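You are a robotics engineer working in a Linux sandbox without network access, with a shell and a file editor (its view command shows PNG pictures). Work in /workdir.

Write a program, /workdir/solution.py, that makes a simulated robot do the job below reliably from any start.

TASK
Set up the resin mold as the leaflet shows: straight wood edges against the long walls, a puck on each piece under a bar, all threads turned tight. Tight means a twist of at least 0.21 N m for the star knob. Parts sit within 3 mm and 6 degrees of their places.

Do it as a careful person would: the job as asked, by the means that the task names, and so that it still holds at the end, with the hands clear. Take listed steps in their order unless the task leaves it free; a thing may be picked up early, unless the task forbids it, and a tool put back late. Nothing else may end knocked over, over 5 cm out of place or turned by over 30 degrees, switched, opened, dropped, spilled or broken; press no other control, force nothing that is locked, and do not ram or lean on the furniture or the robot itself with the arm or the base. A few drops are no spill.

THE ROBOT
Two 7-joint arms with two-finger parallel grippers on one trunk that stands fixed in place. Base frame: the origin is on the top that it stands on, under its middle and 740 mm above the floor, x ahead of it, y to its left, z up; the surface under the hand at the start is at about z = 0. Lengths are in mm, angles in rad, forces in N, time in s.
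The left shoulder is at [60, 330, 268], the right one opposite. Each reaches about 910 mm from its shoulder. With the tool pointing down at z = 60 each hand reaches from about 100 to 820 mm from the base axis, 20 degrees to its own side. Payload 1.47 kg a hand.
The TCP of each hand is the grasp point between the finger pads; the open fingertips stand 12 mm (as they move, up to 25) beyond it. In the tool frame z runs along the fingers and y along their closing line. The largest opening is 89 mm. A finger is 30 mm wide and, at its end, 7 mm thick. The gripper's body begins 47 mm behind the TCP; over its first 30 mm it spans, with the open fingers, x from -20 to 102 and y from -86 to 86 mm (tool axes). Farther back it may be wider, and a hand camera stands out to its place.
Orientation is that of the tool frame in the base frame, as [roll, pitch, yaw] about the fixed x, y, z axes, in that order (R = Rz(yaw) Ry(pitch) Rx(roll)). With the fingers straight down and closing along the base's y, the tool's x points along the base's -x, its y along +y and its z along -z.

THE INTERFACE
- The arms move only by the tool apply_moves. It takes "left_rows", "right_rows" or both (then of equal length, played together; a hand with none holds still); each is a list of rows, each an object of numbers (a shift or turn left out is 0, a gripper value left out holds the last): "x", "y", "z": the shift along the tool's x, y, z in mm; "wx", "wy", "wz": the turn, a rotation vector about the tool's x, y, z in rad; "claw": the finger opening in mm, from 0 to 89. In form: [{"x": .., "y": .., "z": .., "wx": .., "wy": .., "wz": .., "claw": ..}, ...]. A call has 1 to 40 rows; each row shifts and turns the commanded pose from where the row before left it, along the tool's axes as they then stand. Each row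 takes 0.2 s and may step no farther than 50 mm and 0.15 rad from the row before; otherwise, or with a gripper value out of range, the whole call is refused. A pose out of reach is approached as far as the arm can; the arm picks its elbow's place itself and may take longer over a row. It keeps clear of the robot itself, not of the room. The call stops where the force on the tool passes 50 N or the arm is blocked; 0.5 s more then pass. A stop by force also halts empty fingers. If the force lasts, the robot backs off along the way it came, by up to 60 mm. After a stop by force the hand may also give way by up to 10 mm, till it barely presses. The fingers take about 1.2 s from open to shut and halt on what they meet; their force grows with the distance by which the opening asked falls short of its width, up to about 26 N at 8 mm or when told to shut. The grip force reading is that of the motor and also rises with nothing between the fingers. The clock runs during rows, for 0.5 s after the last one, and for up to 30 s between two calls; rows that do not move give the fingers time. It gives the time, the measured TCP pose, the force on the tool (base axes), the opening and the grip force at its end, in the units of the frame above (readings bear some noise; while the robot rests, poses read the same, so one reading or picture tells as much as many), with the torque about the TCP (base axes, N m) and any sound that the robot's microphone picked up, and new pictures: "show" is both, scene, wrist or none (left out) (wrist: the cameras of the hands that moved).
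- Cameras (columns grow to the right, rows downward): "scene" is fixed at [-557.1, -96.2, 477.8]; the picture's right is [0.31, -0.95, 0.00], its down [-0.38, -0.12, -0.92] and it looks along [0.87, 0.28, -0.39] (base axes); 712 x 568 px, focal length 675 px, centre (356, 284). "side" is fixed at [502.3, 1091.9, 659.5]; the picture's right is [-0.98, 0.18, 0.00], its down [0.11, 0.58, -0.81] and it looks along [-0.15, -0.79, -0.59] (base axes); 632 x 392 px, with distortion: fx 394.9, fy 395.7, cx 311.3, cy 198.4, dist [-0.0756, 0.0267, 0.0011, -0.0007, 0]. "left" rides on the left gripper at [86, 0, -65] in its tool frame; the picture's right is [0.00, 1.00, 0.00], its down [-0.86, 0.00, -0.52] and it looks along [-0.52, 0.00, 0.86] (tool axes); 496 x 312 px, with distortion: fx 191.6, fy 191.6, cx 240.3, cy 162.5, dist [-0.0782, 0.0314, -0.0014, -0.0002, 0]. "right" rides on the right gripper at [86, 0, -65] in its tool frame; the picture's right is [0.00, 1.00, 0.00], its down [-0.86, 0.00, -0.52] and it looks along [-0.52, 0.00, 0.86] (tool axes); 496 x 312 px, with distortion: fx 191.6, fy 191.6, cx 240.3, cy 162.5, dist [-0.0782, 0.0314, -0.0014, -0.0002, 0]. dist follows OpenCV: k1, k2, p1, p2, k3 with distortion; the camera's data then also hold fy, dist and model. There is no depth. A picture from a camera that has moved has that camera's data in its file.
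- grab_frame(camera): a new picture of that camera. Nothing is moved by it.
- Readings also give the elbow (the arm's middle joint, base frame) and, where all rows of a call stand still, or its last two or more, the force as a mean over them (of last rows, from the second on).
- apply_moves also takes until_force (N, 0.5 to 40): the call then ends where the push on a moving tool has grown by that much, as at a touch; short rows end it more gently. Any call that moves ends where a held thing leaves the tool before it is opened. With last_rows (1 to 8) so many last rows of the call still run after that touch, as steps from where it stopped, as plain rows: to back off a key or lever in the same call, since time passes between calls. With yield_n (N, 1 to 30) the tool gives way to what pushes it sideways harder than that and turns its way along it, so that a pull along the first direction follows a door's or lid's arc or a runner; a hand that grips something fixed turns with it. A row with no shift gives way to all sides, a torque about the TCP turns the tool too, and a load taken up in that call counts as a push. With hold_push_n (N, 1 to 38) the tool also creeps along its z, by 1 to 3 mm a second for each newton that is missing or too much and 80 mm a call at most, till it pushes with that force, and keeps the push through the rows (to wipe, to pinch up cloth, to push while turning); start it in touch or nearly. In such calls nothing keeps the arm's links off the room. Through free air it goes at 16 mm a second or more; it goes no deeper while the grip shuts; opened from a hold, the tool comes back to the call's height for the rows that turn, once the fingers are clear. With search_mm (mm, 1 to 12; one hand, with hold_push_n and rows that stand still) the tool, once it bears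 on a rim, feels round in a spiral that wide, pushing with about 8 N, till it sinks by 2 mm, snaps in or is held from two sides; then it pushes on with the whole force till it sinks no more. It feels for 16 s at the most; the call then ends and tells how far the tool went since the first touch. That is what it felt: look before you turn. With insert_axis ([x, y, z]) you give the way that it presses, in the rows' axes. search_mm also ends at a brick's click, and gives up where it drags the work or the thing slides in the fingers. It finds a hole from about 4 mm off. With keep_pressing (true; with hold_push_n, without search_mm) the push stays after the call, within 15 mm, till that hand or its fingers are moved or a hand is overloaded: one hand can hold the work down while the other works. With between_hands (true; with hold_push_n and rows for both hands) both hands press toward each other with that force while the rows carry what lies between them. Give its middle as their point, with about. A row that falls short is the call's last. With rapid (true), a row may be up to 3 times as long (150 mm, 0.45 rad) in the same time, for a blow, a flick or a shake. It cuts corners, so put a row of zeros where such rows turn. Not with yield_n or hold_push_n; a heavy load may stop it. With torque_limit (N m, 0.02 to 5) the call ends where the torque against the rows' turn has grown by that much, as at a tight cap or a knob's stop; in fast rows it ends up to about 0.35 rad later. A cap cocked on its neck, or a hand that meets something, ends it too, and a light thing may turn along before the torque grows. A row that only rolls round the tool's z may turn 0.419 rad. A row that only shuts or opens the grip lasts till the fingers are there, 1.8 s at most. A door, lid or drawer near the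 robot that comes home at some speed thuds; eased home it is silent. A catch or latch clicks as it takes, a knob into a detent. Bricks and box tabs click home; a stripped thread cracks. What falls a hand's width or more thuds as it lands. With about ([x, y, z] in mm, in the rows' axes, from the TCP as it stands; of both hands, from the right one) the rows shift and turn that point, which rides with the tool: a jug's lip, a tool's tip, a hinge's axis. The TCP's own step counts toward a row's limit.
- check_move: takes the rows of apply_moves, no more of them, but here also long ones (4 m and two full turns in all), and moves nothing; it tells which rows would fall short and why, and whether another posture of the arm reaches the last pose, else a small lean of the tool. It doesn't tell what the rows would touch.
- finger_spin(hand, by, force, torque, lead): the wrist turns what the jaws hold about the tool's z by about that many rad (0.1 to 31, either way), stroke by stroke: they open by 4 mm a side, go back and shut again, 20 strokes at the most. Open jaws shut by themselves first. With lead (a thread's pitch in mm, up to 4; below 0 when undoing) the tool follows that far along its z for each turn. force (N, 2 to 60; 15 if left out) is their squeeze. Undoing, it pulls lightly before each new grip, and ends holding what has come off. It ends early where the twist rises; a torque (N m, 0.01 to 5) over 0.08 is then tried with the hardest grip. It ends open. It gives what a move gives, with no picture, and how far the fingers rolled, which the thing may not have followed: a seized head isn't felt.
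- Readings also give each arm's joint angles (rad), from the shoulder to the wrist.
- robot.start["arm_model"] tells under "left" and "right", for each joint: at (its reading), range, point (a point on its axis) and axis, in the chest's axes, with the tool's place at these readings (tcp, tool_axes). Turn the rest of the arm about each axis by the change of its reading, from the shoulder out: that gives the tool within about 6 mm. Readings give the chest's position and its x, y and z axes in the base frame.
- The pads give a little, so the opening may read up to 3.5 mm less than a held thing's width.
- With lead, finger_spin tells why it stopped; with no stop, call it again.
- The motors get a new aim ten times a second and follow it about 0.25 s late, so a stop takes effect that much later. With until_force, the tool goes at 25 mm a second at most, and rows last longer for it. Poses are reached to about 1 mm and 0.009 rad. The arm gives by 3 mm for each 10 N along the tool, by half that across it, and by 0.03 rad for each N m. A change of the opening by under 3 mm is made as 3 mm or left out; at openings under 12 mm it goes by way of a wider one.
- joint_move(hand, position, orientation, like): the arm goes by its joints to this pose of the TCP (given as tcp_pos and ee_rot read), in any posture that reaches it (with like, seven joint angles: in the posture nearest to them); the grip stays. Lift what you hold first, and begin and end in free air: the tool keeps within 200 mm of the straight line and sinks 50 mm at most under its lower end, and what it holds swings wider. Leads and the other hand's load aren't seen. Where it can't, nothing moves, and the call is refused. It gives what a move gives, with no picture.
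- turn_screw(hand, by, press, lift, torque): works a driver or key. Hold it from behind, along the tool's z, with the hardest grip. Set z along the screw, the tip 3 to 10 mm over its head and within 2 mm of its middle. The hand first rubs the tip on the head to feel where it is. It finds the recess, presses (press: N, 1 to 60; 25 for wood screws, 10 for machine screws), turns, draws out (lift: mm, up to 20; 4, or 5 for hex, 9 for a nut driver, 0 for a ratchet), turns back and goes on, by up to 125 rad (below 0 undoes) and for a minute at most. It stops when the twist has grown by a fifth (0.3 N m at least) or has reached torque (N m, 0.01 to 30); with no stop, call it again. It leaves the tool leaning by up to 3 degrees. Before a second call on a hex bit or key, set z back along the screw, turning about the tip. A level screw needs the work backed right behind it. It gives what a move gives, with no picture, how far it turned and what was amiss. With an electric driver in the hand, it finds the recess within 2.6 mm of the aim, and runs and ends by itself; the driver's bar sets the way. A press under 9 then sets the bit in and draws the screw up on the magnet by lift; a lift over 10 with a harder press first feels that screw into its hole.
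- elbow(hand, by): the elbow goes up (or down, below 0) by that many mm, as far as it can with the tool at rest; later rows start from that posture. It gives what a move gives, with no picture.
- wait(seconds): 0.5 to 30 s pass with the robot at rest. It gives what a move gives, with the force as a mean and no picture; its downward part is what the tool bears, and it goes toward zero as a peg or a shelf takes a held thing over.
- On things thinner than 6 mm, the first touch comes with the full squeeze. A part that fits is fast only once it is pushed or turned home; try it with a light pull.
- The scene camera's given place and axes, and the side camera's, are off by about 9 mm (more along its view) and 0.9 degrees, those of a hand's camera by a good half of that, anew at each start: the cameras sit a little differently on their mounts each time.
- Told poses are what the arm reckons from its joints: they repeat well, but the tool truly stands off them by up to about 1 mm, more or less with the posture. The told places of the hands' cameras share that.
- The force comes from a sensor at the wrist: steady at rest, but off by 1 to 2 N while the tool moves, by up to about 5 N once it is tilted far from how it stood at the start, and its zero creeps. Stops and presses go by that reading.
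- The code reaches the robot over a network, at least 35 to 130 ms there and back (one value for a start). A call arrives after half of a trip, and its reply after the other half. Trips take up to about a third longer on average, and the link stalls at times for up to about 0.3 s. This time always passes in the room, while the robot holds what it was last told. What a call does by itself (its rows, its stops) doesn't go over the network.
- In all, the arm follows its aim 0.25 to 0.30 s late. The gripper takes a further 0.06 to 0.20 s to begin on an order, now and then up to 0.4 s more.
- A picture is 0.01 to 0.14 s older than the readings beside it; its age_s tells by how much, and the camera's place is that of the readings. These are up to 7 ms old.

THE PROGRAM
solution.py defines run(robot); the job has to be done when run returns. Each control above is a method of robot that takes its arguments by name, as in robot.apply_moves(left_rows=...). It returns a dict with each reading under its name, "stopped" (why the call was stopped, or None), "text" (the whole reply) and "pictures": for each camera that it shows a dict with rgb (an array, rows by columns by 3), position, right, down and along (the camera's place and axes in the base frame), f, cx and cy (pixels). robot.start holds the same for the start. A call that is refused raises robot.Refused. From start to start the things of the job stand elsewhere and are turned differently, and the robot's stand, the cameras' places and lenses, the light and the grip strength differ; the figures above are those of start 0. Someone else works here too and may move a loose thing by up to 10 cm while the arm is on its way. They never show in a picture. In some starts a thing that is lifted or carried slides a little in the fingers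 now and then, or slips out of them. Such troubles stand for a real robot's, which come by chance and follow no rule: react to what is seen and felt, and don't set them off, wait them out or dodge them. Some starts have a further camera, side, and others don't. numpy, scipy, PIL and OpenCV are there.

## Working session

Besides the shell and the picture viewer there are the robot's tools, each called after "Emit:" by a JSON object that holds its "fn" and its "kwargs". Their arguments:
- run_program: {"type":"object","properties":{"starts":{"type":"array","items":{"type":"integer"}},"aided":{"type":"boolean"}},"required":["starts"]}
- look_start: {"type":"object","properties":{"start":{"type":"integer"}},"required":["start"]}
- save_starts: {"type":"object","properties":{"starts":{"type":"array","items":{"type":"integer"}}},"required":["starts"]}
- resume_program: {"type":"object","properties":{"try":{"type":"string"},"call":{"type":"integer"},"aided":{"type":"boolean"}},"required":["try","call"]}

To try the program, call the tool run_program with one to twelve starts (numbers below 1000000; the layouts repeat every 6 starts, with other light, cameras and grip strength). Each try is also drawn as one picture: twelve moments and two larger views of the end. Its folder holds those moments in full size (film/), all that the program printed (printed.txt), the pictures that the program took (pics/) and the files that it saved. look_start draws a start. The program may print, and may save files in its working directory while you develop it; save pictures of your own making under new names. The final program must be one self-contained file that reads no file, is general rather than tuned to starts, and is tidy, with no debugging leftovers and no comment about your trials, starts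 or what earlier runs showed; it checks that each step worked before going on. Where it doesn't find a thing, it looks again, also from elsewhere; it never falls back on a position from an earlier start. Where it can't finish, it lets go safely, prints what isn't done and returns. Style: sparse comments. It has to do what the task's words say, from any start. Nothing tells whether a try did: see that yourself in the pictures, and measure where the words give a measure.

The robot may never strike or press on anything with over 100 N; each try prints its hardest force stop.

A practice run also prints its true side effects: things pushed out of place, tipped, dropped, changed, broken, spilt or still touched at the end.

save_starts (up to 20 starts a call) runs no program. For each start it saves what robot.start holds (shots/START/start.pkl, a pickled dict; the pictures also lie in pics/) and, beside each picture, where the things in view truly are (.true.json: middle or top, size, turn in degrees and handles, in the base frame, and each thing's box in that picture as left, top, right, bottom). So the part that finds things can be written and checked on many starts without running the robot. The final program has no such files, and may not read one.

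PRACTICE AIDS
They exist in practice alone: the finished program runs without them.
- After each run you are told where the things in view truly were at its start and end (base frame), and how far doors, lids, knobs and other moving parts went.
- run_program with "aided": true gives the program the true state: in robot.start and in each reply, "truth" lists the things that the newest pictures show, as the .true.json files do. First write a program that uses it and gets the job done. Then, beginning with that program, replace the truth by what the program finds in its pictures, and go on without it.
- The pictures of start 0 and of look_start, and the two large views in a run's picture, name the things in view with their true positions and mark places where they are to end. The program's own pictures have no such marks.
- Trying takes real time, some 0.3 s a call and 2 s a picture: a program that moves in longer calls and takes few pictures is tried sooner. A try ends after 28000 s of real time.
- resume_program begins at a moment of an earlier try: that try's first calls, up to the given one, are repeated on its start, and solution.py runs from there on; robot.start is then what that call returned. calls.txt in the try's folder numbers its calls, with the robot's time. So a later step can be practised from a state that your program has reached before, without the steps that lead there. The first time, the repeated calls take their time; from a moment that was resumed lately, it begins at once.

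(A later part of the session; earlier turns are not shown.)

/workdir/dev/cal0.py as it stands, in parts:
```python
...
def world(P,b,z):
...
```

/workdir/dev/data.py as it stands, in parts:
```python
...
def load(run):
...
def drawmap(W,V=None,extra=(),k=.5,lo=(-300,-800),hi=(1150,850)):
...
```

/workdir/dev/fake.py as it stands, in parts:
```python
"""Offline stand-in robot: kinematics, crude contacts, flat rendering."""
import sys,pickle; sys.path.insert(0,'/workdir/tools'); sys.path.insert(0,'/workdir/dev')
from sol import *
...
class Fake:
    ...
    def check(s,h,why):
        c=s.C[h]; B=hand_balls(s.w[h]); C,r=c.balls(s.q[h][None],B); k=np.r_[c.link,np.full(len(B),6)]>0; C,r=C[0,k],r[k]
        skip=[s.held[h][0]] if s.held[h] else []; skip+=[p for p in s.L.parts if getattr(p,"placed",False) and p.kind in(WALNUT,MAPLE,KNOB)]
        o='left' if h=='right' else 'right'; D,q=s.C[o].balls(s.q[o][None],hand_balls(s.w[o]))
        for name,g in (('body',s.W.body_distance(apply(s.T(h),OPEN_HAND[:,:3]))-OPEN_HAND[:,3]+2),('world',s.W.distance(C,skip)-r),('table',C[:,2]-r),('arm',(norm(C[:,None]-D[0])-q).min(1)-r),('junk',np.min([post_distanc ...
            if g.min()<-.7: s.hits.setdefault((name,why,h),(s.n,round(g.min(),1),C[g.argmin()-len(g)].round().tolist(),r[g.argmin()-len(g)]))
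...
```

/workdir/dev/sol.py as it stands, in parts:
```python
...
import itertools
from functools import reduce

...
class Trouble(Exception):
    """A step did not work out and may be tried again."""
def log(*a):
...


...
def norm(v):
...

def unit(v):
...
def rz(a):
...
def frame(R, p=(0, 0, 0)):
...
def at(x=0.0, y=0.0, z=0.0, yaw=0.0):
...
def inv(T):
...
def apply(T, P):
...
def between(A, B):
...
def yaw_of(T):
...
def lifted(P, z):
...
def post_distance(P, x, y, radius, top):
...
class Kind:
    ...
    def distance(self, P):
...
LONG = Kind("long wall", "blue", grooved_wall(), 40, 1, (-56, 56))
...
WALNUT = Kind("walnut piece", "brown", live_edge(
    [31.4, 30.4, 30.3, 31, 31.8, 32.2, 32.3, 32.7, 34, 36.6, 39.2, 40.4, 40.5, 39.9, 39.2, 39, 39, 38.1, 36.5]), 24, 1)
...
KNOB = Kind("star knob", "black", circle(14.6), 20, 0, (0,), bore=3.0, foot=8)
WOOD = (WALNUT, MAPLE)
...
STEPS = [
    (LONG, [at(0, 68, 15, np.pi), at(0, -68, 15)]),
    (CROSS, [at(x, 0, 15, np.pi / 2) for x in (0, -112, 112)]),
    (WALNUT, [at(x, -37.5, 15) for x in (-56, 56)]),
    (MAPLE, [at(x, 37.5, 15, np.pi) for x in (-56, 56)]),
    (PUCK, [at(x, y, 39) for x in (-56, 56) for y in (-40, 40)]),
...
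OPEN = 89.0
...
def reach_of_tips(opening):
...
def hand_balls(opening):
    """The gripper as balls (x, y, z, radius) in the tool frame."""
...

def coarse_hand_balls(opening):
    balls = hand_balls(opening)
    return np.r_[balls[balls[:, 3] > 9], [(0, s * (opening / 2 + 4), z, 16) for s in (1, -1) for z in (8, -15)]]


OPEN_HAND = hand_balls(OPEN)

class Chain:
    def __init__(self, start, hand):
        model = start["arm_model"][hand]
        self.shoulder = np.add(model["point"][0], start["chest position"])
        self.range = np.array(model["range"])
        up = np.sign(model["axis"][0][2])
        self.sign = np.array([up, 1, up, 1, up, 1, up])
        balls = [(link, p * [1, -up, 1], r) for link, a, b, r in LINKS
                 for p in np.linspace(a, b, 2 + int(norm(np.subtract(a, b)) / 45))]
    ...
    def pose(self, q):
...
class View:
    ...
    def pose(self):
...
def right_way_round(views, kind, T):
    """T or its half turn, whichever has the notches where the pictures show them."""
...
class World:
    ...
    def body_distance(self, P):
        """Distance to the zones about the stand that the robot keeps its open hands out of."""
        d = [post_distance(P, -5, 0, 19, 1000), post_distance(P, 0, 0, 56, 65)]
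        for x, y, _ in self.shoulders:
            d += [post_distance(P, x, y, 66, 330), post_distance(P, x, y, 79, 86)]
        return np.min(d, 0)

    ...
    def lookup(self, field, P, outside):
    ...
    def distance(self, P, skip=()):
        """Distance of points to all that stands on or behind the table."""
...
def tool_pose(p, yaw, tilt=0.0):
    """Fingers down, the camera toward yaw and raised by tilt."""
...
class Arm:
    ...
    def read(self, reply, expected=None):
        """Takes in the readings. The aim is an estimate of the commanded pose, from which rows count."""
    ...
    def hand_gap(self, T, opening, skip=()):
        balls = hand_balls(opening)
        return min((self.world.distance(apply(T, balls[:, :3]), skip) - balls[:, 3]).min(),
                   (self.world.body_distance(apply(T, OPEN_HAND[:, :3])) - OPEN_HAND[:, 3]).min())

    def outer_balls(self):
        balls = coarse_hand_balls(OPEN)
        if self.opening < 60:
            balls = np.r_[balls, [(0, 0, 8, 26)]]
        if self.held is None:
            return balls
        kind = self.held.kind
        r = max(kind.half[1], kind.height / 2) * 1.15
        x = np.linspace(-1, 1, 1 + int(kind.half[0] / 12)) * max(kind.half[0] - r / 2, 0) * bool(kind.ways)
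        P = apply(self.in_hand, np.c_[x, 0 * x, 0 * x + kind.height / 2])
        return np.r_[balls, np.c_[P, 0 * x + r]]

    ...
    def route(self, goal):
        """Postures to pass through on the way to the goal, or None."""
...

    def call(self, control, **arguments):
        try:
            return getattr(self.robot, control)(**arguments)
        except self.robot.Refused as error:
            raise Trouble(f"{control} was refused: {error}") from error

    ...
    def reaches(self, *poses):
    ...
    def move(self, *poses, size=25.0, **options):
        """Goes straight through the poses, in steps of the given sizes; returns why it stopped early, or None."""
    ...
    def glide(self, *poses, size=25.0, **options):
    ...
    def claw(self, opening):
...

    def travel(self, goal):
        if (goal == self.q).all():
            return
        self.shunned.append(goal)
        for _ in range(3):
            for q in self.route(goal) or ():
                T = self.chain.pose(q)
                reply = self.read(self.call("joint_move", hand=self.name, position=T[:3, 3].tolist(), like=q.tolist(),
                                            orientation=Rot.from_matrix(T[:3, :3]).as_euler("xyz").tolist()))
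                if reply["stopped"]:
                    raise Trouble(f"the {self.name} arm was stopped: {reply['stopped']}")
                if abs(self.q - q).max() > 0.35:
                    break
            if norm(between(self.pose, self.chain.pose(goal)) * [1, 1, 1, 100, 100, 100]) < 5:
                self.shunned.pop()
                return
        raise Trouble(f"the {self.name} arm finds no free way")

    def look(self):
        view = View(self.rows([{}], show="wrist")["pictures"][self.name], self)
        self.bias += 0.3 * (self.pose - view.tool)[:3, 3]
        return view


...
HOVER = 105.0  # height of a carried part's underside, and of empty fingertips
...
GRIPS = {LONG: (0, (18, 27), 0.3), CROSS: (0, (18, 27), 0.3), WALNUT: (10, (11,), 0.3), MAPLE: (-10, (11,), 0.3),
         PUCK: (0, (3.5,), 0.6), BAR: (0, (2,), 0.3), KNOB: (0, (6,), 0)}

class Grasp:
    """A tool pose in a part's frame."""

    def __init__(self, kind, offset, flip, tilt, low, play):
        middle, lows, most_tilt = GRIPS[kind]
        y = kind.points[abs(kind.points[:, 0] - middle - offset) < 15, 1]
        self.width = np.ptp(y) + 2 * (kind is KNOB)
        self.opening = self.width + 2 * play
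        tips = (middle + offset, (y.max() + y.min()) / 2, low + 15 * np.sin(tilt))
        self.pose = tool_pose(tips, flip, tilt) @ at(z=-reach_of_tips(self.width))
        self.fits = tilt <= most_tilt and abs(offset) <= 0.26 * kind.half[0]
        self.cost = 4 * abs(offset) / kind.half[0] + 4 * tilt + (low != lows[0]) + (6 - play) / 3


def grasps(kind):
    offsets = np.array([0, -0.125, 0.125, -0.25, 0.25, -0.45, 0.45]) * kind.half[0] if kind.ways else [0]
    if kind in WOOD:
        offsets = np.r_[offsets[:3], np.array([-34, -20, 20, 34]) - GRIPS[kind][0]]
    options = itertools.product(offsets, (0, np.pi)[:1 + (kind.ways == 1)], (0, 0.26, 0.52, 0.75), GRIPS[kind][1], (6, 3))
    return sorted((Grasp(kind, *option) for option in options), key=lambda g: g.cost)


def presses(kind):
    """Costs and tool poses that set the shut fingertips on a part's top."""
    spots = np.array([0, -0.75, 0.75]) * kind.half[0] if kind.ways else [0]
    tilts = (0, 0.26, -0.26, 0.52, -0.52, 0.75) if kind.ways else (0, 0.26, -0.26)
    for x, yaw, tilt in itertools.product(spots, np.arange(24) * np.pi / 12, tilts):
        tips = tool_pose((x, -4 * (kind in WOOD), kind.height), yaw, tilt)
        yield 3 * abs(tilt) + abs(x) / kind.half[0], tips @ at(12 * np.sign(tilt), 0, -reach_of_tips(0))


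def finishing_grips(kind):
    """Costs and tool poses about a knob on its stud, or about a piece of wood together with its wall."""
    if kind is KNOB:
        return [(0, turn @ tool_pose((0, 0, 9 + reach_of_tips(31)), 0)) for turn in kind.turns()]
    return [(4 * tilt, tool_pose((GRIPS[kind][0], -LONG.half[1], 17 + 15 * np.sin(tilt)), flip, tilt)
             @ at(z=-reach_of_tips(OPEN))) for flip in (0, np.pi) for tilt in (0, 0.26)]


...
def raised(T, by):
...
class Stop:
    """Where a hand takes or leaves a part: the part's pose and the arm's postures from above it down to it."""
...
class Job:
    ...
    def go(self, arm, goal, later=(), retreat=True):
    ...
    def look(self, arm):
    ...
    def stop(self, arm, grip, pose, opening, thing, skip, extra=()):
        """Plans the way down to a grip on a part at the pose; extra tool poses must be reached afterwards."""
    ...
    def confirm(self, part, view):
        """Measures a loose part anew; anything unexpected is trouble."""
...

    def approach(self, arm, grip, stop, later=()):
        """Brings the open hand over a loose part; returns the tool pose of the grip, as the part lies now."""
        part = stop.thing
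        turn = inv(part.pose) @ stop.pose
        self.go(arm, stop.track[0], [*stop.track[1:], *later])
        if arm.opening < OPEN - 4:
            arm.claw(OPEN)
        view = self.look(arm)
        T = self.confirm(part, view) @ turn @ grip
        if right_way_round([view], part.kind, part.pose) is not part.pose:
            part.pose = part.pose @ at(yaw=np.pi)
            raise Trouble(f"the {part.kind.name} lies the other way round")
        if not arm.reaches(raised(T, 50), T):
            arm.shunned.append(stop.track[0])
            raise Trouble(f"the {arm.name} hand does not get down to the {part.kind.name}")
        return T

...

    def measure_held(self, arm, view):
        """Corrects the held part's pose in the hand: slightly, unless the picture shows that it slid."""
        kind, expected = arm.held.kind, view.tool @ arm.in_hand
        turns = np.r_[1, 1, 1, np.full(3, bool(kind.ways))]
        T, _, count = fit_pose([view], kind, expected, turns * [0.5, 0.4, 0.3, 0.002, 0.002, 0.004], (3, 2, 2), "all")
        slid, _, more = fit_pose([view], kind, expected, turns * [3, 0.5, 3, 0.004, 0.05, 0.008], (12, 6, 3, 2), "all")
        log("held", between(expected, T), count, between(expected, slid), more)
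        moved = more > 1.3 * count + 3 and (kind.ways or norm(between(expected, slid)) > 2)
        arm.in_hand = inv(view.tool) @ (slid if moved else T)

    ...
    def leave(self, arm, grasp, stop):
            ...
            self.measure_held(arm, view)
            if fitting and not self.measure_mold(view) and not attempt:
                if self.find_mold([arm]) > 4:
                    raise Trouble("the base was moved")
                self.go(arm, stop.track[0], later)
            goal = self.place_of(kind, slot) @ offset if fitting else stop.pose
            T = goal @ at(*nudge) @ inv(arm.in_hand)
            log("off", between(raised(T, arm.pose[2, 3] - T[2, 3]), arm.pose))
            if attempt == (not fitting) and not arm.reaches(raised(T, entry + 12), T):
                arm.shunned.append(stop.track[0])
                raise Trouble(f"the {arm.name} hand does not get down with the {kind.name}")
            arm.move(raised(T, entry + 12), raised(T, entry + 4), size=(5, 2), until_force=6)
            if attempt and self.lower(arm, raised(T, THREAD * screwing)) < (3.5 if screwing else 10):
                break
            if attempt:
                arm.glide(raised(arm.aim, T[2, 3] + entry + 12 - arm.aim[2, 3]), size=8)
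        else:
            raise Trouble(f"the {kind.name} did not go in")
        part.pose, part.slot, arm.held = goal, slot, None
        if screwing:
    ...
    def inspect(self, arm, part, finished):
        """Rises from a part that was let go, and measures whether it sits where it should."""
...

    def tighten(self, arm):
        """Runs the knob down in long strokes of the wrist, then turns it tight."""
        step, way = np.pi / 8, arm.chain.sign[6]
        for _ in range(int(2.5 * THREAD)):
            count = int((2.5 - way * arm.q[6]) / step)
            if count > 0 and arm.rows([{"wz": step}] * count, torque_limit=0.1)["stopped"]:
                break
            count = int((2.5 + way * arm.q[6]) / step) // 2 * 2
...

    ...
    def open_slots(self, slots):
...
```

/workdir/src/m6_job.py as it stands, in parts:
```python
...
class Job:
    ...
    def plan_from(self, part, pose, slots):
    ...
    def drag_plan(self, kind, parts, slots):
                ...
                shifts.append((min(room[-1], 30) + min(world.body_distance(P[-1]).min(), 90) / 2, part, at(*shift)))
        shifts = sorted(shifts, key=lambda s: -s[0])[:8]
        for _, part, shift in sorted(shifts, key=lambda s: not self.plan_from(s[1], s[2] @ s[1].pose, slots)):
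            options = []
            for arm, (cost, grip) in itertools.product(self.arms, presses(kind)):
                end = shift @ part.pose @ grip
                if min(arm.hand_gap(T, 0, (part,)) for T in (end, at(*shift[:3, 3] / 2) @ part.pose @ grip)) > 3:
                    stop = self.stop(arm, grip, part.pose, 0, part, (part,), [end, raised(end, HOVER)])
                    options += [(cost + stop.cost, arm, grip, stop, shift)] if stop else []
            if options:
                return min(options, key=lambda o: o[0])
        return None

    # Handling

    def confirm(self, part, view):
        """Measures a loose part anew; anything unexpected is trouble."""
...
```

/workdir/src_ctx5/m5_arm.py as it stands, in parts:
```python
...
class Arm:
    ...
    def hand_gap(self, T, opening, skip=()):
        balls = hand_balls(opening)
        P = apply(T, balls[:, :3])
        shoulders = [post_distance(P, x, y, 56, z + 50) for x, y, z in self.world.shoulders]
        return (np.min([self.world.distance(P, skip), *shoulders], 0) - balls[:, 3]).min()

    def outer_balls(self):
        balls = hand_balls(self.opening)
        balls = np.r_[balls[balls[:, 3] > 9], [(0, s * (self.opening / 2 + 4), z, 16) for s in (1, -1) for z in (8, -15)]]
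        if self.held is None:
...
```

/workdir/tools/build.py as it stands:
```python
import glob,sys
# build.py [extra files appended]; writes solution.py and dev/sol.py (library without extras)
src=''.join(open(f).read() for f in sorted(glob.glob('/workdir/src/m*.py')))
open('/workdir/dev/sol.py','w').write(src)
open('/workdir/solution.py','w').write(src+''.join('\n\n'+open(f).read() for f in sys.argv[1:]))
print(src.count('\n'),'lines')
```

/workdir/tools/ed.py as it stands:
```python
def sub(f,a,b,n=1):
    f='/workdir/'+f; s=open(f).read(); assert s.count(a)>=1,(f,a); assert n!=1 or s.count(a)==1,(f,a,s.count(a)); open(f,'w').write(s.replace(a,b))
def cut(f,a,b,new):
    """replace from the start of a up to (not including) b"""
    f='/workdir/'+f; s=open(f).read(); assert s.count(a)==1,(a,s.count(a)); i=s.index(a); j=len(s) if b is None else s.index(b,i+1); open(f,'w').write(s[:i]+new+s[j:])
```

```bash
cd /workdir; python - <<'EOF'
import sys; sys.path.insert(0,'/workdir/tools')
from ed import *
cut('src/m2_kin.py','def coarse_hand_balls','class Chain','')
sub('src/m4_world.py','keeps its open hands','keeps its hands')
sub('src/m4_world.py','post_distance(P, x, y, 79, 86)]','post_distance(P, x + 19, y, 0, 85) - 66]')
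f='src/m5_arm.py'
cut(f,'        return min((self.world.distance(apply(T, balls','        if self.held is None:','''        P = apply(T, balls[:, :3])
        return (np.minimum(self.world.distance(P, skip), self.world.body_distance(P)) - balls[:, 3]).min()

    def outer_balls(self):
        balls = hand_balls(self.opening)
        balls = np.r_[balls[balls[:, 3] > 9], [(0, s * (self.opening / 2 + 4), z, 16) for s in (1, -1) for z in (8, -15)]]
''')
f='src/m6_job.py'
cut(f,'class Grasp:','def finishing_grips','''class Grasp:
    """A tool pose in a part's frame."""

    def __init__(self, kind, offset, flip, tilt, low, play):
        middle, lows, most_tilt = GRIPS[kind]
        y = kind.points[abs(kind.points[:, 0] - middle - offset) < 15, 1]
        self.width = np.ptp(y) + 2 * (kind is KNOB)
        self.opening = self.width + 2 * play
        tips = (middle + offset, (y.max() + y.min()) / 2, low + 15 * np.sin(abs(tilt)))
        self.pose = tool_pose(tips, flip, tilt) @ at(z=-reach_of_tips(self.width))
        self.holds = kind.ways or tips[2] - offset * np.tan(tilt) < kind.height - 5
        self.fits = 0 <= tilt <= most_tilt and abs(offset) <= 0.26 * kind.half[0]
        self.cost = 4 * abs(offset) / kind.half[0] + 4 * abs(tilt) + (low != lows[0]) + (6 - play) / 3


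def grasps(kind):
    offsets = np.array([0, -0.125, 0.125, -0.25, 0.25, -0.45, 0.45]) * kind.half[0] if kind.ways else (0, -5, 5, -9, 9)
    if kind in WOOD:
        offsets = np.r_[offsets[:3], np.array([-34, -20, 20, 34]) - GRIPS[kind][0]]
    flips = (0, np.pi) if kind.ways == 1 else (0,)
    options = itertools.product(offsets, flips, (0, 0.26, 0.52, 0.75, -0.35), GRIPS[kind][1], (6, 3))
    return sorted((g for g in (Grasp(kind, *option) for option in options) if g.holds), key=lambda g: g.cost)


def presses(kind):
    """Costs and tool poses that set the shut fingertips on a part's top."""
    spots = np.array([0, -0.75, 0.75]) * kind.half[0] if kind.ways else (0, -7, 7, -14, 14)
    for x, yaw, tilt in itertools.product(spots, np.arange(24) * np.pi / 12, (0, 0.3, -0.3, 0.52, -0.52)):
        if kind.ways:
            tips = tool_pose((x, -4 * (kind in WOOD), kind.height), yaw, tilt) @ at(12 * np.sign(tilt))
        else:
            tips = tool_pose((0, 0, kind.height + kind.half[0] * abs(tilt)), yaw, tilt) @ at(x)
        yield 3 * abs(tilt) * (1 + (not kind.ways)) + abs(x) / kind.half[0], tips @ at(z=-reach_of_tips(0))


''')
cut(f,'    def approach(self','    def measure_held','''    def approach(self, arm, grip, opening, stop, later=()):
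        """Brings the hand close over a loose part, with the opening given; returns the grip's pose on the part."""
        part = stop.thing
        turn = inv(part.pose) @ stop.pose
        self.go(arm, stop.track[0], [*stop.track[1:], *later])
        if arm.opening < OPEN - 4:
            arm.claw(OPEN)
        view = self.look(arm)
        T = self.confirm(part, view) @ turn @ grip
        if right_way_round([view], part.kind, part.pose) is not part.pose:
            part.pose = part.pose @ at(yaw=np.pi)
            raise Trouble(f"the {part.kind.name} lies the other way round")
        arm.claw(opening)
        with arm.at_risk(stop.track[0]):
            if not arm.reaches(raised(T, 50), T):
                raise Trouble(f"the {arm.name} hand does not get down to the {part.kind.name}")
            arm.glide(raised(T, 50), raised(T, 36))
        return T

    def take(self, arm, grasp, stop, later):
        part = stop.thing
        turn = inv(part.pose) @ stop.pose
        self.approach(arm, grasp.pose, grasp.opening, stop, later)
        T = self.confirm(part, self.look(arm)) @ turn @ grasp.pose
        with arm.at_risk(stop.track[0]):
            if arm.hand_gap(T, grasp.opening, (part,)) < 0:
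                raise Trouble(f"there is no room for the fingers beside the {part.kind.name}")
            arm.glide(raised(T, 28), T, size=4, until_force=6)
            arm.claw(0)
            if not -4.5 < arm.opening - grasp.width < 2.5:
                raise Trouble(f"the {part.kind.name} was not gripped")
        part.pose = part.pose @ turn
        arm.held, arm.in_hand, arm.grip = part, inv(grasp.pose), arm.opening
        self.way_back = grasp, Stop(0, part.pose, stop.track, None)
        arm.glide(raised(T, 10), raised(T, HOVER), size=(5, 25))

    def drag(self, arm, grip, stop, shift):
        part = stop.thing
        T = self.approach(arm, grip, 0, stop)
        with arm.at_risk(stop.track[0]):
            arm.glide(raised(T, 12))
            if not arm.move(raised(T, -7), size=1.5, until_force=4) or arm.pose[2, 3] > T[2, 3] + 6:
                raise Trouble(f"the fingers did not come down on the {part.kind.name}")
            arm.move(raised(arm.aim, -2), size=1)
            log("drag", arm.force, between(T, arm.pose))
            arm.move(shift @ arm.aim, size=4, until_force=10)
            log("dragged", arm.force, between(shift @ T, arm.pose))
            part.pose = at(*(arm.pose - T)[:2, 3]) @ part.pose
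            arm.glide(raised(arm.aim, 10), raised(arm.aim, HOVER), size=(5, 25))
            arm.claw(OPEN)
            self.confirm(part, self.look(arm))

''')
cut(f,'''        arm.shunned.append(stop.track[0])
        if kind is KNOB:''','    def tighten','''        with arm.at_risk(stop.track[0]):
            if kind is KNOB:
                self.retighten(arm, T)
            else:
                self.pinch(arm, T, between(place, part.pose)[1] * place[:3, 1], kind)
        self.inspect(arm, part, True)

    def pinch(self, arm, T, gap, kind):
        """Sets one finger behind a piece of wood and one outside its wall, and shuts the gap between the two."""
        span = 2 * kind.half[1] + 2 * LONG.half[1]
        start = at(*unit(gap) * max(0, norm(gap) + 3 - (OPEN - span) / 2)) @ T
        arm.glide(raised(start, 55))
        arm.glide(start, size=4, until_force=6)
        arm.move(T, size=2, until_force=10)
        arm.claw(0)
        log("pinch", arm.opening - span, arm.force)
        if not -4.5 < arm.opening - span < 1:
            raise Trouble(f"the {kind.name} does not lie against its wall")
        arm.claw(span + 6)

    def retighten(self, arm, T):
        arm.glide(raised(T, 30))
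        arm.glide(T, size=4, until_force=6)
        arm.read(arm.call("finger_spin", hand=arm.name, by=-2, lead=-1.0))
        arm.claw(0)
        self.tighten(arm)

''')
sub(f,'''            if attempt == (not fitting) and not arm.reaches(raised(T, entry + 12), T):
                arm.shunned.append(stop.track[0])
                raise Trouble(f"the {arm.name} hand does not get down with the {kind.name}")
''','''            with arm.at_risk(stop.track[0]):
                if attempt == (not fitting) and not arm.reaches(raised(T, entry + 12), T):
                    raise Trouble(f"the {arm.name} hand does not get down with the {kind.name}")
''')
f='src/m5_arm.py'
cut(f,'    def travel(self, goal):','    def look(self):','''    def travel(self, goal):
        if (goal == self.q).all():
            return
        with self.at_risk(goal):
            for _ in range(3):
                for q in self.route(goal) or ():
                    self.swing(q)
                    if abs(self.q - q).max() > 0.35:
                        break
                if norm(between(self.pose, self.chain.pose(goal)) * [1, 1, 1, 100, 100, 100]) < 5:
                    return
            raise Trouble(f"the {self.name} arm finds no free way")

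    def swing(self, q):
        T = self.chain.pose(q)
        reply = self.read(self.call("joint_move", hand=self.name, position=T[:3, 3].tolist(), like=q.tolist(),
                                    orientation=Rot.from_matrix(T[:3, :3]).as_euler("xyz").tolist()))
        if reply["stopped"]:
            raise Trouble(f"the {self.name} arm was stopped: {reply['stopped']}")

''')
sub(f,'''    def call(self, control''','''    @contextmanager
    def at_risk(self, q):
        """The posture is shunned from now on, unless the block ends well."""
        self.shunned.append(q)
        yield
        self.shunned.pop()

    def call(self, control''')
sub('src/m1_geo.py','from functools import reduce','from contextlib import contextmanager\nfrom functools import reduce')
sub('dev/fake.py',"s.W.body_distance(apply(s.T(h),OPEN_HAND[:,:3]))-OPEN_HAND[:,3]+2","s.W.body_distance(apply(s.T(h),B[:,:3]))-B[:,3]+2")
EOF
python tools/build.py; cd dev; cat > t_plan.py <<'EOF'
from data import *
import sol,state,time
job=state.load(vars(sol),None,'/workdir/runs/'+sys.argv[1]); job.grasps={k:grasps(k) for k in GRIPS}
for kind,slots in STEPS:
    slots=job.open_slots(slots)
    if slots: break
parts=[p for p in job.world.parts if p.kind is kind and not p.done]; job.ways_in={}
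print(kind.name,[p.pose[:2,3] for p in parts],len(job.grasps[kind]))
for f in (job.direct_plan,job.fetch_plan,job.drag_plan):
    t=time.time(); p=f(kind,parts,slots); print(f.__name__,round(time.time()-t,1),p and (p[0],p[1].name,getattr(p[2],'pose',p[2])[:3],p[3].pose[:2,3],p[3].cost,getattr(p[4],'pose',p[4])[:2,3]))
EOF
python t_plan.py 023_start61/state353.pkl; python t_plan.py 023_start60/state193.pkl
```

```text
1725 lines
puck [array([ 133.471, -280.883])] 38
direct_plan 1.5 None
fetch_plan 3.1 None
drag_plan 11.4 (np.float64(6.307344884321863), 'left', array([[ 0.478,  0.866, -0.148, 10.214],
       [ 0.827, -0.5  , -0.256, 17.692],
       [-0.296,  0.   , -0.955, 38.415]]), array([ 133.471, -280.883]), np.float64(3.3873448843218634), array([56.569, 56.569]))
walnut piece [array([137.37, 281.37])] 140
direct_plan 0.9 None
fetch_plan 0.9 None
drag_plan 12.2 None
```

```bash
cd /workdir/dev; cat > t_drag.py <<'EOF'
from data import *
import sol,state,time
job=state.load(vars(sol),None,'/workdir/runs/'+sys.argv[1])
world=job.world; kind=WALNUT; parts=[p for p in world.parts if p.kind is kind and not p.done]; part=parts[0]
print(part.pose[:2,3],np.degrees(yaw_of(part.pose)),[(p.kind.name,p.pose[:2,3].round()) for p in world.parts if norm(p.pose[:2,3]-part.pose[:2,3])<190])
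for angle,length in itertools.product(np.arange(24)*np.pi/12,(40,80)):
    shift = length * rz(angle)[:, 0]
    P = apply(part.pose, lifted(kind.points, 5)) + np.linspace(0, 1, 9)[:, None, None] * shift
    room = np.minimum(world.distance(P, (part,)), world.lookup(world.inset, P, 0)).min(1)
    if room.min() > min(room[0], 6) - 1: print(round(np.degrees(angle)),length,room.round(),world.body_distance(P[-1]).min().round())
for arm,(cost,grip) in itertools.product(job.arms,presses(kind)):
    g=arm.hand_gap(part.pose@grip,0,(part,))
    if g>0: 
        s=job.stop(arm,grip,part.pose,0,part,(part,)); print(arm.name,grip[:3,3].round(),round(cost,2),round(g,1),round(arm.hand_gap(raised(part.pose@grip,105),OPEN,(part,)),1),s and s.cost)
import cv2; cv2.imwrite('../view/a.png',drawmap(world,k=1.2,lo=(-100,-350),hi=(600,550))[...,::-1])
EOF
python t_drag.py 023_start60/state193.pkl
```

```text
[137.37 281.37] -133.08170483518265 [('star knob', array([298., 360.])), ('star knob', array([240., 324.])), ('walnut piece', array([137., 281.])), ('star knob', array([175., 193.]))]
0 40 [ 5.  9. 13. 16. 20. 24. 20. 15. 11.] 19.0
15 40 [ 5.  8. 11. 13. 16. 19. 19. 14.  9.] 11.0
30 40 [ 5.  7.  8. 10. 11. 13. 14. 16. 13.] 1.0
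45 40 [5. 5. 6. 6. 6. 6. 6. 7. 7.] -9.0
45 80 [ 5.  6.  6.  6.  7. 10. 13. 18. 17.] 3.0
240 40 [ 5.  6.  8.  9. 10. 11. 12. 13. 14.] -2.0
240 80 [ 5.  8. 10. 12. 14. 17. 19. 21. 24.] 12.0
255 40 [ 5.  8. 10. 12. 15. 17. 19. 22. 24.] 8.0
255 80 [ 5. 10. 15. 19. 24. 29. 31. 29. 25.] 29.0
270 40 [ 5.  9. 12. 16. 19. 22. 26. 29. 26.] 17.0
270 80 [ 5. 12. 19. 26. 26. 20. 16. 13.  7.] 44.0
285 40 [ 5. 10. 14. 18. 22. 27. 29. 24. 20.] 23.0
300 40 [ 5. 10. 15. 20. 24. 29. 26. 21. 16.] 28.0
315 40 [ 5. 10. 15. 20. 25. 30. 25. 20. 15.] 29.0
330 40 [ 5. 10. 15. 20. 25. 30. 27. 22. 18.] 28.0
345 40 [ 5. 10. 14. 19. 23. 27. 24. 21. 18.] 25.0
```

View /workdir/view/a.png

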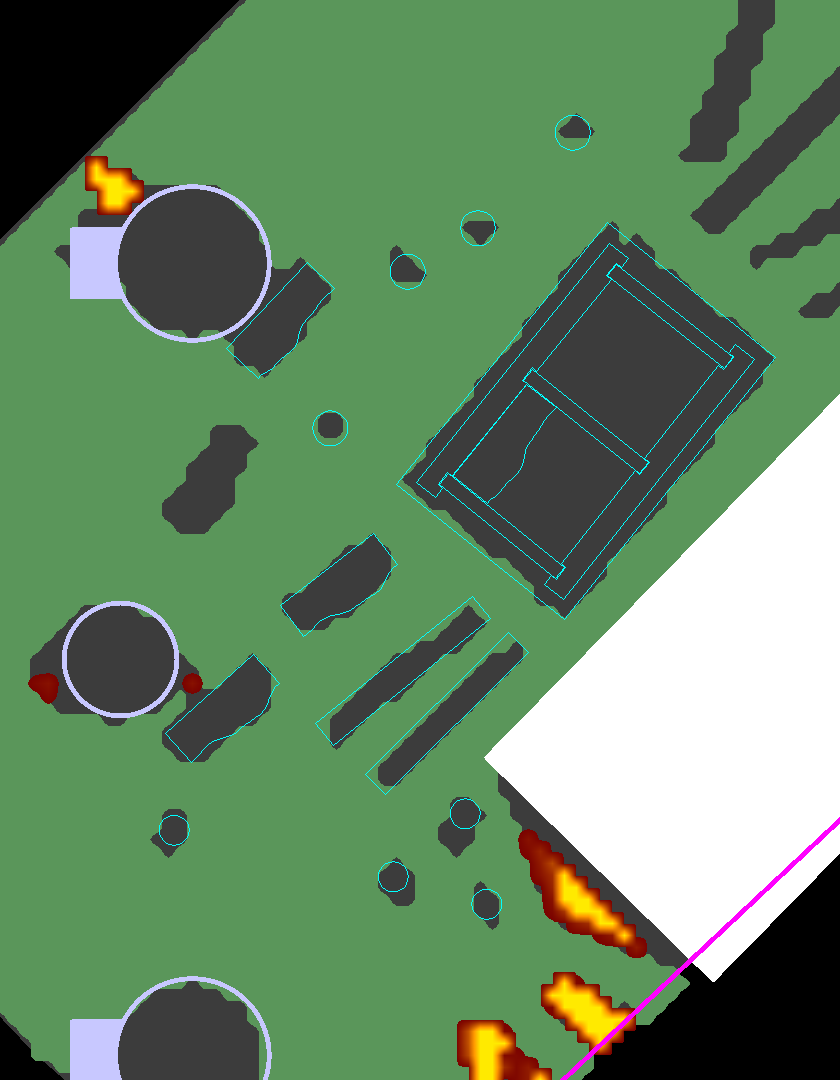

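```bash
cd /workdir; python - <<'EOF'
import sys; sys.path.insert(0,'/workdir/tools')
from ed import *
f='src/m6_job.py'
cut(f,'def presses(kind):','def finishing_grips','''def presses(kind):
    """Costs and tool poses that set the shut fingertips on a part's top."""
    for yaw, tilt in itertools.product(np.arange(24) * np.pi / 12, (0, 0.3, -0.3, 0.52, -0.52)):
        if kind.ways:
            spots = [kind.half * (x, y) for x in (0, -0.8, 0.8) for y in (0, -0.4, 0.4)]
        else:
            spots = [x * rz(yaw)[:2, 0] for x in (0, -7, 7, -14, 14)]
        for spot in spots:
            tips = tool_pose((*spot, kind.height + 12 * abs(tilt)), yaw, tilt)
            yield 5 * abs(tilt) + norm(spot / kind.half), tips @ at(z=-reach_of_tips(0))


''')
cut(f,'''        shifts = sorted(shifts, key=lambda s: -s[0])[:8]''','    # Handling','''        shifts = sorted(shifts, key=lambda s: -s[0])[:8]
        hand_gap = self.active.hand_gap
        grips = {p: [(cost, grip) for cost, grip in presses(kind) if hand_gap(p.pose @ grip, 0, (p,)) > 1] for p in parts}
        for _, part, shift in sorted(shifts, key=lambda s: not self.plan_from(s[1], s[2] @ s[1].pose, slots)):
            options = []
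            for (cost, grip), arm in itertools.product(sorted(grips[part], key=lambda g: g[0]), self.arms):
                way = [at(*shift[:3, 3] * t) @ part.pose @ grip for t in (0.25, 0.5, 1)]
                if len(options) < 12 and min(hand_gap(T, 0, (part,)) for T in way) > 2:
                    stop = self.stop(arm, grip, part.pose, 0, part, (part,), [way[-1], raised(way[-1], HOVER)])
                    options += [(cost + stop.cost, arm, grip, stop, shift)] if stop else []
            if options:
                return min(options, key=lambda o: o[0])
        return None

''')
EOF
python tools/build.py; cd dev; python t_plan.py 023_start61/state353.pkl; python t_plan.py 023_start60/state193.pkl; python t_drag.py 023_start60/state193.pkl | tail -n +18
```

```text
1728 lines
puck [array([ 133.471, -280.883])] 38
direct_plan 1.5 None
fetch_plan 3.0 None
drag_plan 8.6 (np.float64(5.90689497956029), 'left', array([[ 0.478,  0.866, -0.148, 10.527],
       [ 0.827, -0.5  , -0.256, 18.233],
       [-0.296,  0.   , -0.955, 42.403]]), array([ 133.471, -280.883]), np.float64(3.2868949795602904), array([56.569, 56.569]))
walnut piece [array([137.37, 281.37])] 140
direct_plan 0.9 None
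fetch_plan 0.9 None
drag_plan 2.9 (np.float64(5.279473503110544), 'right', array([[ -0.247,   0.966,   0.076, -41.026],
       [  0.923,   0.259,  -0.285,   6.813],
       [ -0.296,   0.   ,  -0.955,  50.403]]), array([137.37, 281.37]), np.float64(2.979473503110544), array([-20.706, -77.274]))
left [-51.   0.  51.] 3.4 3.6 -1.6 None
left [-51.   8.  51.] 3.49 8.5 3.8 None
left [51.  8. 51.] 3.49 1.1 -16.5 None
left [46. 10. 50.] 2.39 0.7 -12.7 None
left [51.  3. 51.] 3.4 5.8 -16.6 None
left [51. 11. 51.] 3.49 13.3 -9.8 None
left [45. 12. 50.] 2.39 4.0 -3.4 None
left [49.  6. 51.] 3.4 4.7 -5.9 None
left [49. 14. 51.] 3.49 12.4 0.3 None
left [44. 13. 50.] 2.39 4.2 4.2 None
left [ 8. 17. 51.] 3.0 6.3 -5.9 None
left [-31.  17.  51.] 3.49 0.6 -4.7 None
left [48.  8. 51.] 3.4 4.4 6.4 None
left [48. 17. 51.] 3.49 11.9 12.4 None
left [ 4. 14. 50.] 1.9 3.1 1.4 None
left [-36.  14.  50.] 2.39 0.7 0.5 None
left [43. 14. 50.] 2.39 5.3 5.3 None
left [ 6. 18. 51.] 3.0 5.4 5.4 None
left [-33.  10.  51.] 3.4 4.5 -4.2 None
left [-33.  18.  51.] 3.49 12.7 3.8 None
left [45. 10. 51.] 3.4 4.8 18.9 None
left [45. 18. 51.] 3.49 12.3 24.9 None
left [ 2. 15. 50.] 1.9 3.6 3.7 None
left [-37.   7.  50.] 2.3 2.9 2.1 None
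left [-37.  15.  50.] 2.39 11.0 10.2 None
left [41. 15. 50.] 2.39 7.4 7.4 None
left [ 3. 20. 51.] 3.0 5.2 17.8 None
left [-36.  11.  51.] 3.4 9.4 5.7 None
left [-36.   3.  51.] 3.49 2.6 -2.4 None
left [-36.  20.  51.] 3.49 15.4 13.9 None
left [42. 11. 51.] 3.4 4.7 26.8 None
left [42. 20. 51.] 3.49 12.3 34.6 None
left [ 0. 15. 50.] 1.9 4.0 5.4 None
left [-39.   7.  50.] 2.3 7.2 9.9 None
left [-39.  -1.  50.] 2.39 0.3 3.0 None
left [-39.  15.  50.] 2.39 14.3 17.0 None
left [39. 15. 50.] 2.39 5.9 5.9 None
left [ 0. 20. 51.] 3.0 5.7 30.3 None
left [-39.  12.  51.] 3.4 8.6 17.7 None
left [-39.   4.  51.] 3.49 1.7 9.5 None
left [-39.  20.  51.] 3.49 9.6 25.8 5.814823790678078
left [39. 12. 51.] 3.4 4.4 21.1 None
left [39. 20. 51.] 3.49 11.9 29.0 None
left [-2. 15. 50.] 1.9 3.7 6.2 None
left [-41.   7.  50.] 2.3 6.9 11.1 None
left [-41.  15.  50.] 2.39 14.2 18.4 None
left [37. 15. 50.] 2.39 4.4 4.4 None
left [-3. 20. 51.] 3.0 5.3 33.3 None
left [-42.  11.  51.] 3.4 8.5 30.2 None
left [-42.   3.  51.] 3.49 1.5 22.1 None
left [-42.  20.  51.] 3.49 11.2 38.4 5.85360281752733
left [36. 11. 51.] 3.4 5.0 8.6 None
left [36. 20. 51.] 3.49 12.4 16.5 None
left [-4. 14. 50.] 1.9 3.7 4.2 None
left [-43.   6.  50.] 2.3 7.6 13.2 None
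left [-43.  -2.  50.] 2.39 0.4 6.0 None
left [-43.  14.  50.] 2.39 14.6 20.6 None
left [36. 14. 50.] 2.39 0.7 0.3 None
left [-6. 18. 51.] 3.0 5.2 22.1 None
left [-45.  10.  51.] 3.4 9.2 40.3 None
left [-45.   2.  51.] 3.49 2.0 33.1 None
left [-45.  18.  51.] 3.49 16.2 47.6 4.6100964298421765
left [33. 10. 51.] 3.4 5.3 -3.8 None
left [33. 18. 51.] 3.49 13.4 4.2 None
left [-5. 13. 50.] 1.9 1.9 3.2 None
left [-44.   5.  50.] 2.3 6.9 11.6 None
left [-44.  13.  50.] 2.39 14.1 18.4 None
left [-8. 17. 51.] 3.0 5.8 9.6 None
left [-48.   8.  51.] 3.4 8.5 33.9 None
left [-48.   0.  51.] 3.49 1.6 29.9 None
left [-48.  17.  51.] 3.49 15.7 38.4 None
left [31. 17. 51.] 3.49 1.4 -6.8 None
left [-45.   4.  50.] 2.3 7.2 10.2 None
left [-45.  -5.  50.] 2.39 0.1 3.5 None
left [-45.  12.  50.] 2.39 14.5 17.0 None
left [-10.  14.  51.] 3.0 4.0 -2.3 None
left [-49.   6.  51.] 3.4 8.6 21.4 None
left [-49.  -2.  51.] 3.49 1.5 17.5 None
left [-49.  14.  51.] 3.49 15.9 25.9 None
left [-46.   2.  50.] 2.3 2.7 5.3 None
left [-46.  10.  50.] 2.39 7.4 10.2 None
left [-51.   3.  51.] 3.4 9.4 9.1 None
left [-51.  -5.  51.] 3.49 2.2 5.0 None
left [-51.  11.  51.] 3.49 16.8 13.9 None
left [51.  8. 51.] 3.49 1.1 -16.5 None
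left [-51.   0.  51.] 3.4 4.3 -1.6 None
left [-51.  -8.  51.] 3.49 0.8 -6.3 None
left [-51.   8.  51.] 3.49 8.5 3.8 None
left [51. 11. 51.] 3.49 0.1 -9.8 None
left [-31.  17.  51.] 3.49 0.6 -4.7 None
left [-36.  14.  50.] 2.39 0.7 0.5 None
left [-33.  10.  51.] 3.4 4.5 -4.2 None
left [-33.  18.  51.] 3.49 11.4 3.8 None
left [-36.  20.  51.] 3.49 5.1 5.1 7.324550910925385
left [-51.  11.  51.] 3.49 5.1 5.1 None
right [-51.   0.  51.] 3.4 3.6 -1.6 None
right [-51.   8.  51.] 3.49 8.5 3.8 None
right [51.  8. 51.] 3.49 1.1 -16.5 None
right [46. 10. 50.] 2.39 0.7 -12.7 None
right [51.  3. 51.] 3.4 5.8 -16.6 None
right [51. 11. 51.] 3.49 13.3 -9.8 None
right [45. 12. 50.] 2.39 4.0 -3.4 None
right [49.  6. 51.] 3.4 4.7 -5.9 None
right [49. 14. 51.] 3.49 12.4 0.3 None
right [44. 13. 50.] 2.39 4.2 4.2 5.880067296304302
right [ 8. 17. 51.] 3.0 6.3 -5.9 None
right [-31.  17.  51.] 3.49 0.6 -4.7 None
right [48.  8. 51.] 3.4 4.4 6.4 4.5208927469264975
right [48. 17. 51.] 3.49 11.9 12.4 3.606226599215201
right [ 4. 14. 50.] 1.9 3.1 1.4 None
right [-36.  14.  50.] 2.39 0.7 0.5 None
right [43. 14. 50.] 2.39 5.3 5.3 3.944304280076901
right [ 6. 18. 51.] 3.0 5.4 5.4 3.6499323293800137
right [-33.  10.  51.] 3.4 4.5 -4.2 None
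right [-33.  18.  51.] 3.49 12.7 3.8 3.3930391963153537
right [45. 10. 51.] 3.4 4.8 18.9 3.1235754189594473
right [45. 18. 51.] 3.49 12.3 24.9 2.659631592293525
right [ 2. 15. 50.] 1.9 3.6 3.7 4.296898671138518
right [-37.   7.  50.] 2.3 2.9 2.1 None
right [-37.  15.  50.] 2.39 11.0 10.2 2.723017838250649
right [41. 15. 50.] 2.39 7.4 7.4 3.0755854134322314
right [ 3. 20. 51.] 3.0 5.2 17.8 2.2671922195010463
right [-36.  11.  51.] 3.4 9.4 5.7 3.1273048143104805
right [-36.   3.  51.] 3.49 2.6 -2.4 None
right [-36.  20.  51.] 3.49 15.4 13.9 2.3865860514355974
right [42. 11. 51.] 3.4 4.7 26.8 2.251382544446111
right [42. 20. 51.] 3.49 12.3 34.6 1.931997395304201
right [ 0. 15. 50.] 1.9 4.0 5.4 3.6466539402829343
right [-39.   7.  50.] 2.3 7.2 9.9 2.987823132147623
right [-39.  -1.  50.] 2.39 0.3 3.0 None
right [-39.  15.  50.] 2.39 14.3 17.0 2.415785263739963
right [39. 15. 50.] 2.39 5.9 5.9 3.009490829060753
right [ 0. 20. 51.] 3.0 5.7 30.3 1.8953928945070908
right [-39.  12.  51.] 3.4 8.6 17.7 2.363488737467134
right [-39.   4.  51.] 3.49 1.7 9.5 4.667534675088993
right [-39.  20.  51.] 3.49 9.6 25.8 2.0091435041004884
right [39. 12. 51.] 3.4 4.4 21.1 2.4565966518081233
right [39. 20. 51.] 3.49 11.9 29.0 1.8333285632356144
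right [-2. 15. 50.] 1.9 3.7 6.2 4.087450719873427
right [-41.   7.  50.] 2.3 6.9 11.1 2.846273528068874
right [-41.  15.  50.] 2.39 14.2 18.4 2.5161399967976372
right [37. 15. 50.] 2.39 4.4 4.4 3.480256769507842
right [-3. 20. 51.] 3.0 5.3 33.3 1.9387546936431626
right [-42.  11.  51.] 3.4 8.5 30.2 2.105380157267249
right [-42.   3.  51.] 3.49 1.5 22.1 4.1433413229969975
right [-42.  20.  51.] 3.49 11.2 38.4 2.0820845886767696
right [36. 11. 51.] 3.4 5.0 8.6 3.090606463976847
right [36. 20. 51.] 3.49 12.4 16.5 2.310904108465103
right [-4. 14. 50.] 1.9 3.7 4.2 4.161131188716812
right [-43.   6.  50.] 2.3 7.6 13.2 3.1887929041351715
right [-43.  -2.  50.] 2.39 0.4 6.0 None
right [-43.  14.  50.] 2.39 14.6 20.6 2.9099943492716718
right [36. 14. 50.] 2.39 0.7 0.3 None
right [-6. 18. 51.] 3.0 5.2 22.1 2.8274793998749255
right [-45.  10.  51.] 3.4 9.2 40.3 2.9534367145869
right [-45.   2.  51.] 3.49 2.0 33.1 4.720265734841171
right [-45.  18.  51.] 3.49 16.2 47.6 2.6676371551313105
right [33. 10. 51.] 3.4 5.3 -3.8 None
right [33. 18. 51.] 3.49 13.4 4.2 3.3561236810057915
right [-5. 13. 50.] 1.9 1.9 3.2 5.522630869803959
right [-44.   5.  50.] 2.3 6.9 11.6 3.8696233701137674
right [-44.  13.  50.] 2.39 14.1 18.4 3.4056297191388114
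right [-8. 17. 51.] 3.0 5.8 9.6 3.497551536368638
right [-48.   8.  51.] 3.4 8.5 33.9 3.7376293209788356
right [-48.   0.  51.] 3.49 1.6 29.9 5.690982632702221
right [-48.  17.  51.] 3.49 15.7 38.4 3.492564846352848
right [31. 17. 51.] 3.49 1.4 -6.8 None
right [-45.   4.  50.] 2.3 7.2 10.2 4.662326377425211
right [-45.  -5.  50.] 2.39 0.1 3.5 None
right [-45.  12.  50.] 2.39 14.5 17.0 4.342042595035805
right [-10.  14.  51.] 3.0 4.0 -2.3 None
right [-49.   6.  51.] 3.4 8.6 21.4 None
right [-49.  -2.  51.] 3.49 1.5 17.5 None
right [-49.  14.  51.] 3.49 15.9 25.9 None
right [-46.   2.  50.] 2.3 2.7 5.3 7.215277353824659
right [-46.  10.  50.] 2.39 7.4 10.2 5.154119402227123
right [-51.   3.  51.] 3.4 9.4 9.1 None
right [-51.  -5.  51.] 3.49 2.2 5.0 None
right [-51.  11.  51.] 3.49 16.8 13.9 None
right [51.  8. 51.] 3.49 1.1 -16.5 None
right [-51.   0.  51.] 3.4 4.3 -1.6 None
right [-51.  -8.  51.] 3.49 0.8 -6.3 None
right [-51.   8.  51.] 3.49 8.5 3.8 None
right [51. 11. 51.] 3.49 0.1 -9.8 None
right [-31.  17.  51.] 3.49 0.6 -4.7 None
right [-36.  14.  50.] 2.39 0.7 0.5 None
right [-33.  10.  51.] 3.4 4.5 -4.2 None
right [-33.  18.  51.] 3.49 11.4 3.8 3.281253599477045
right [-36.  20.  51.] 3.49 5.1 5.1 3.296825931623534
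right [-51.  11.  51.] 3.49 5.1 5.1 None
```

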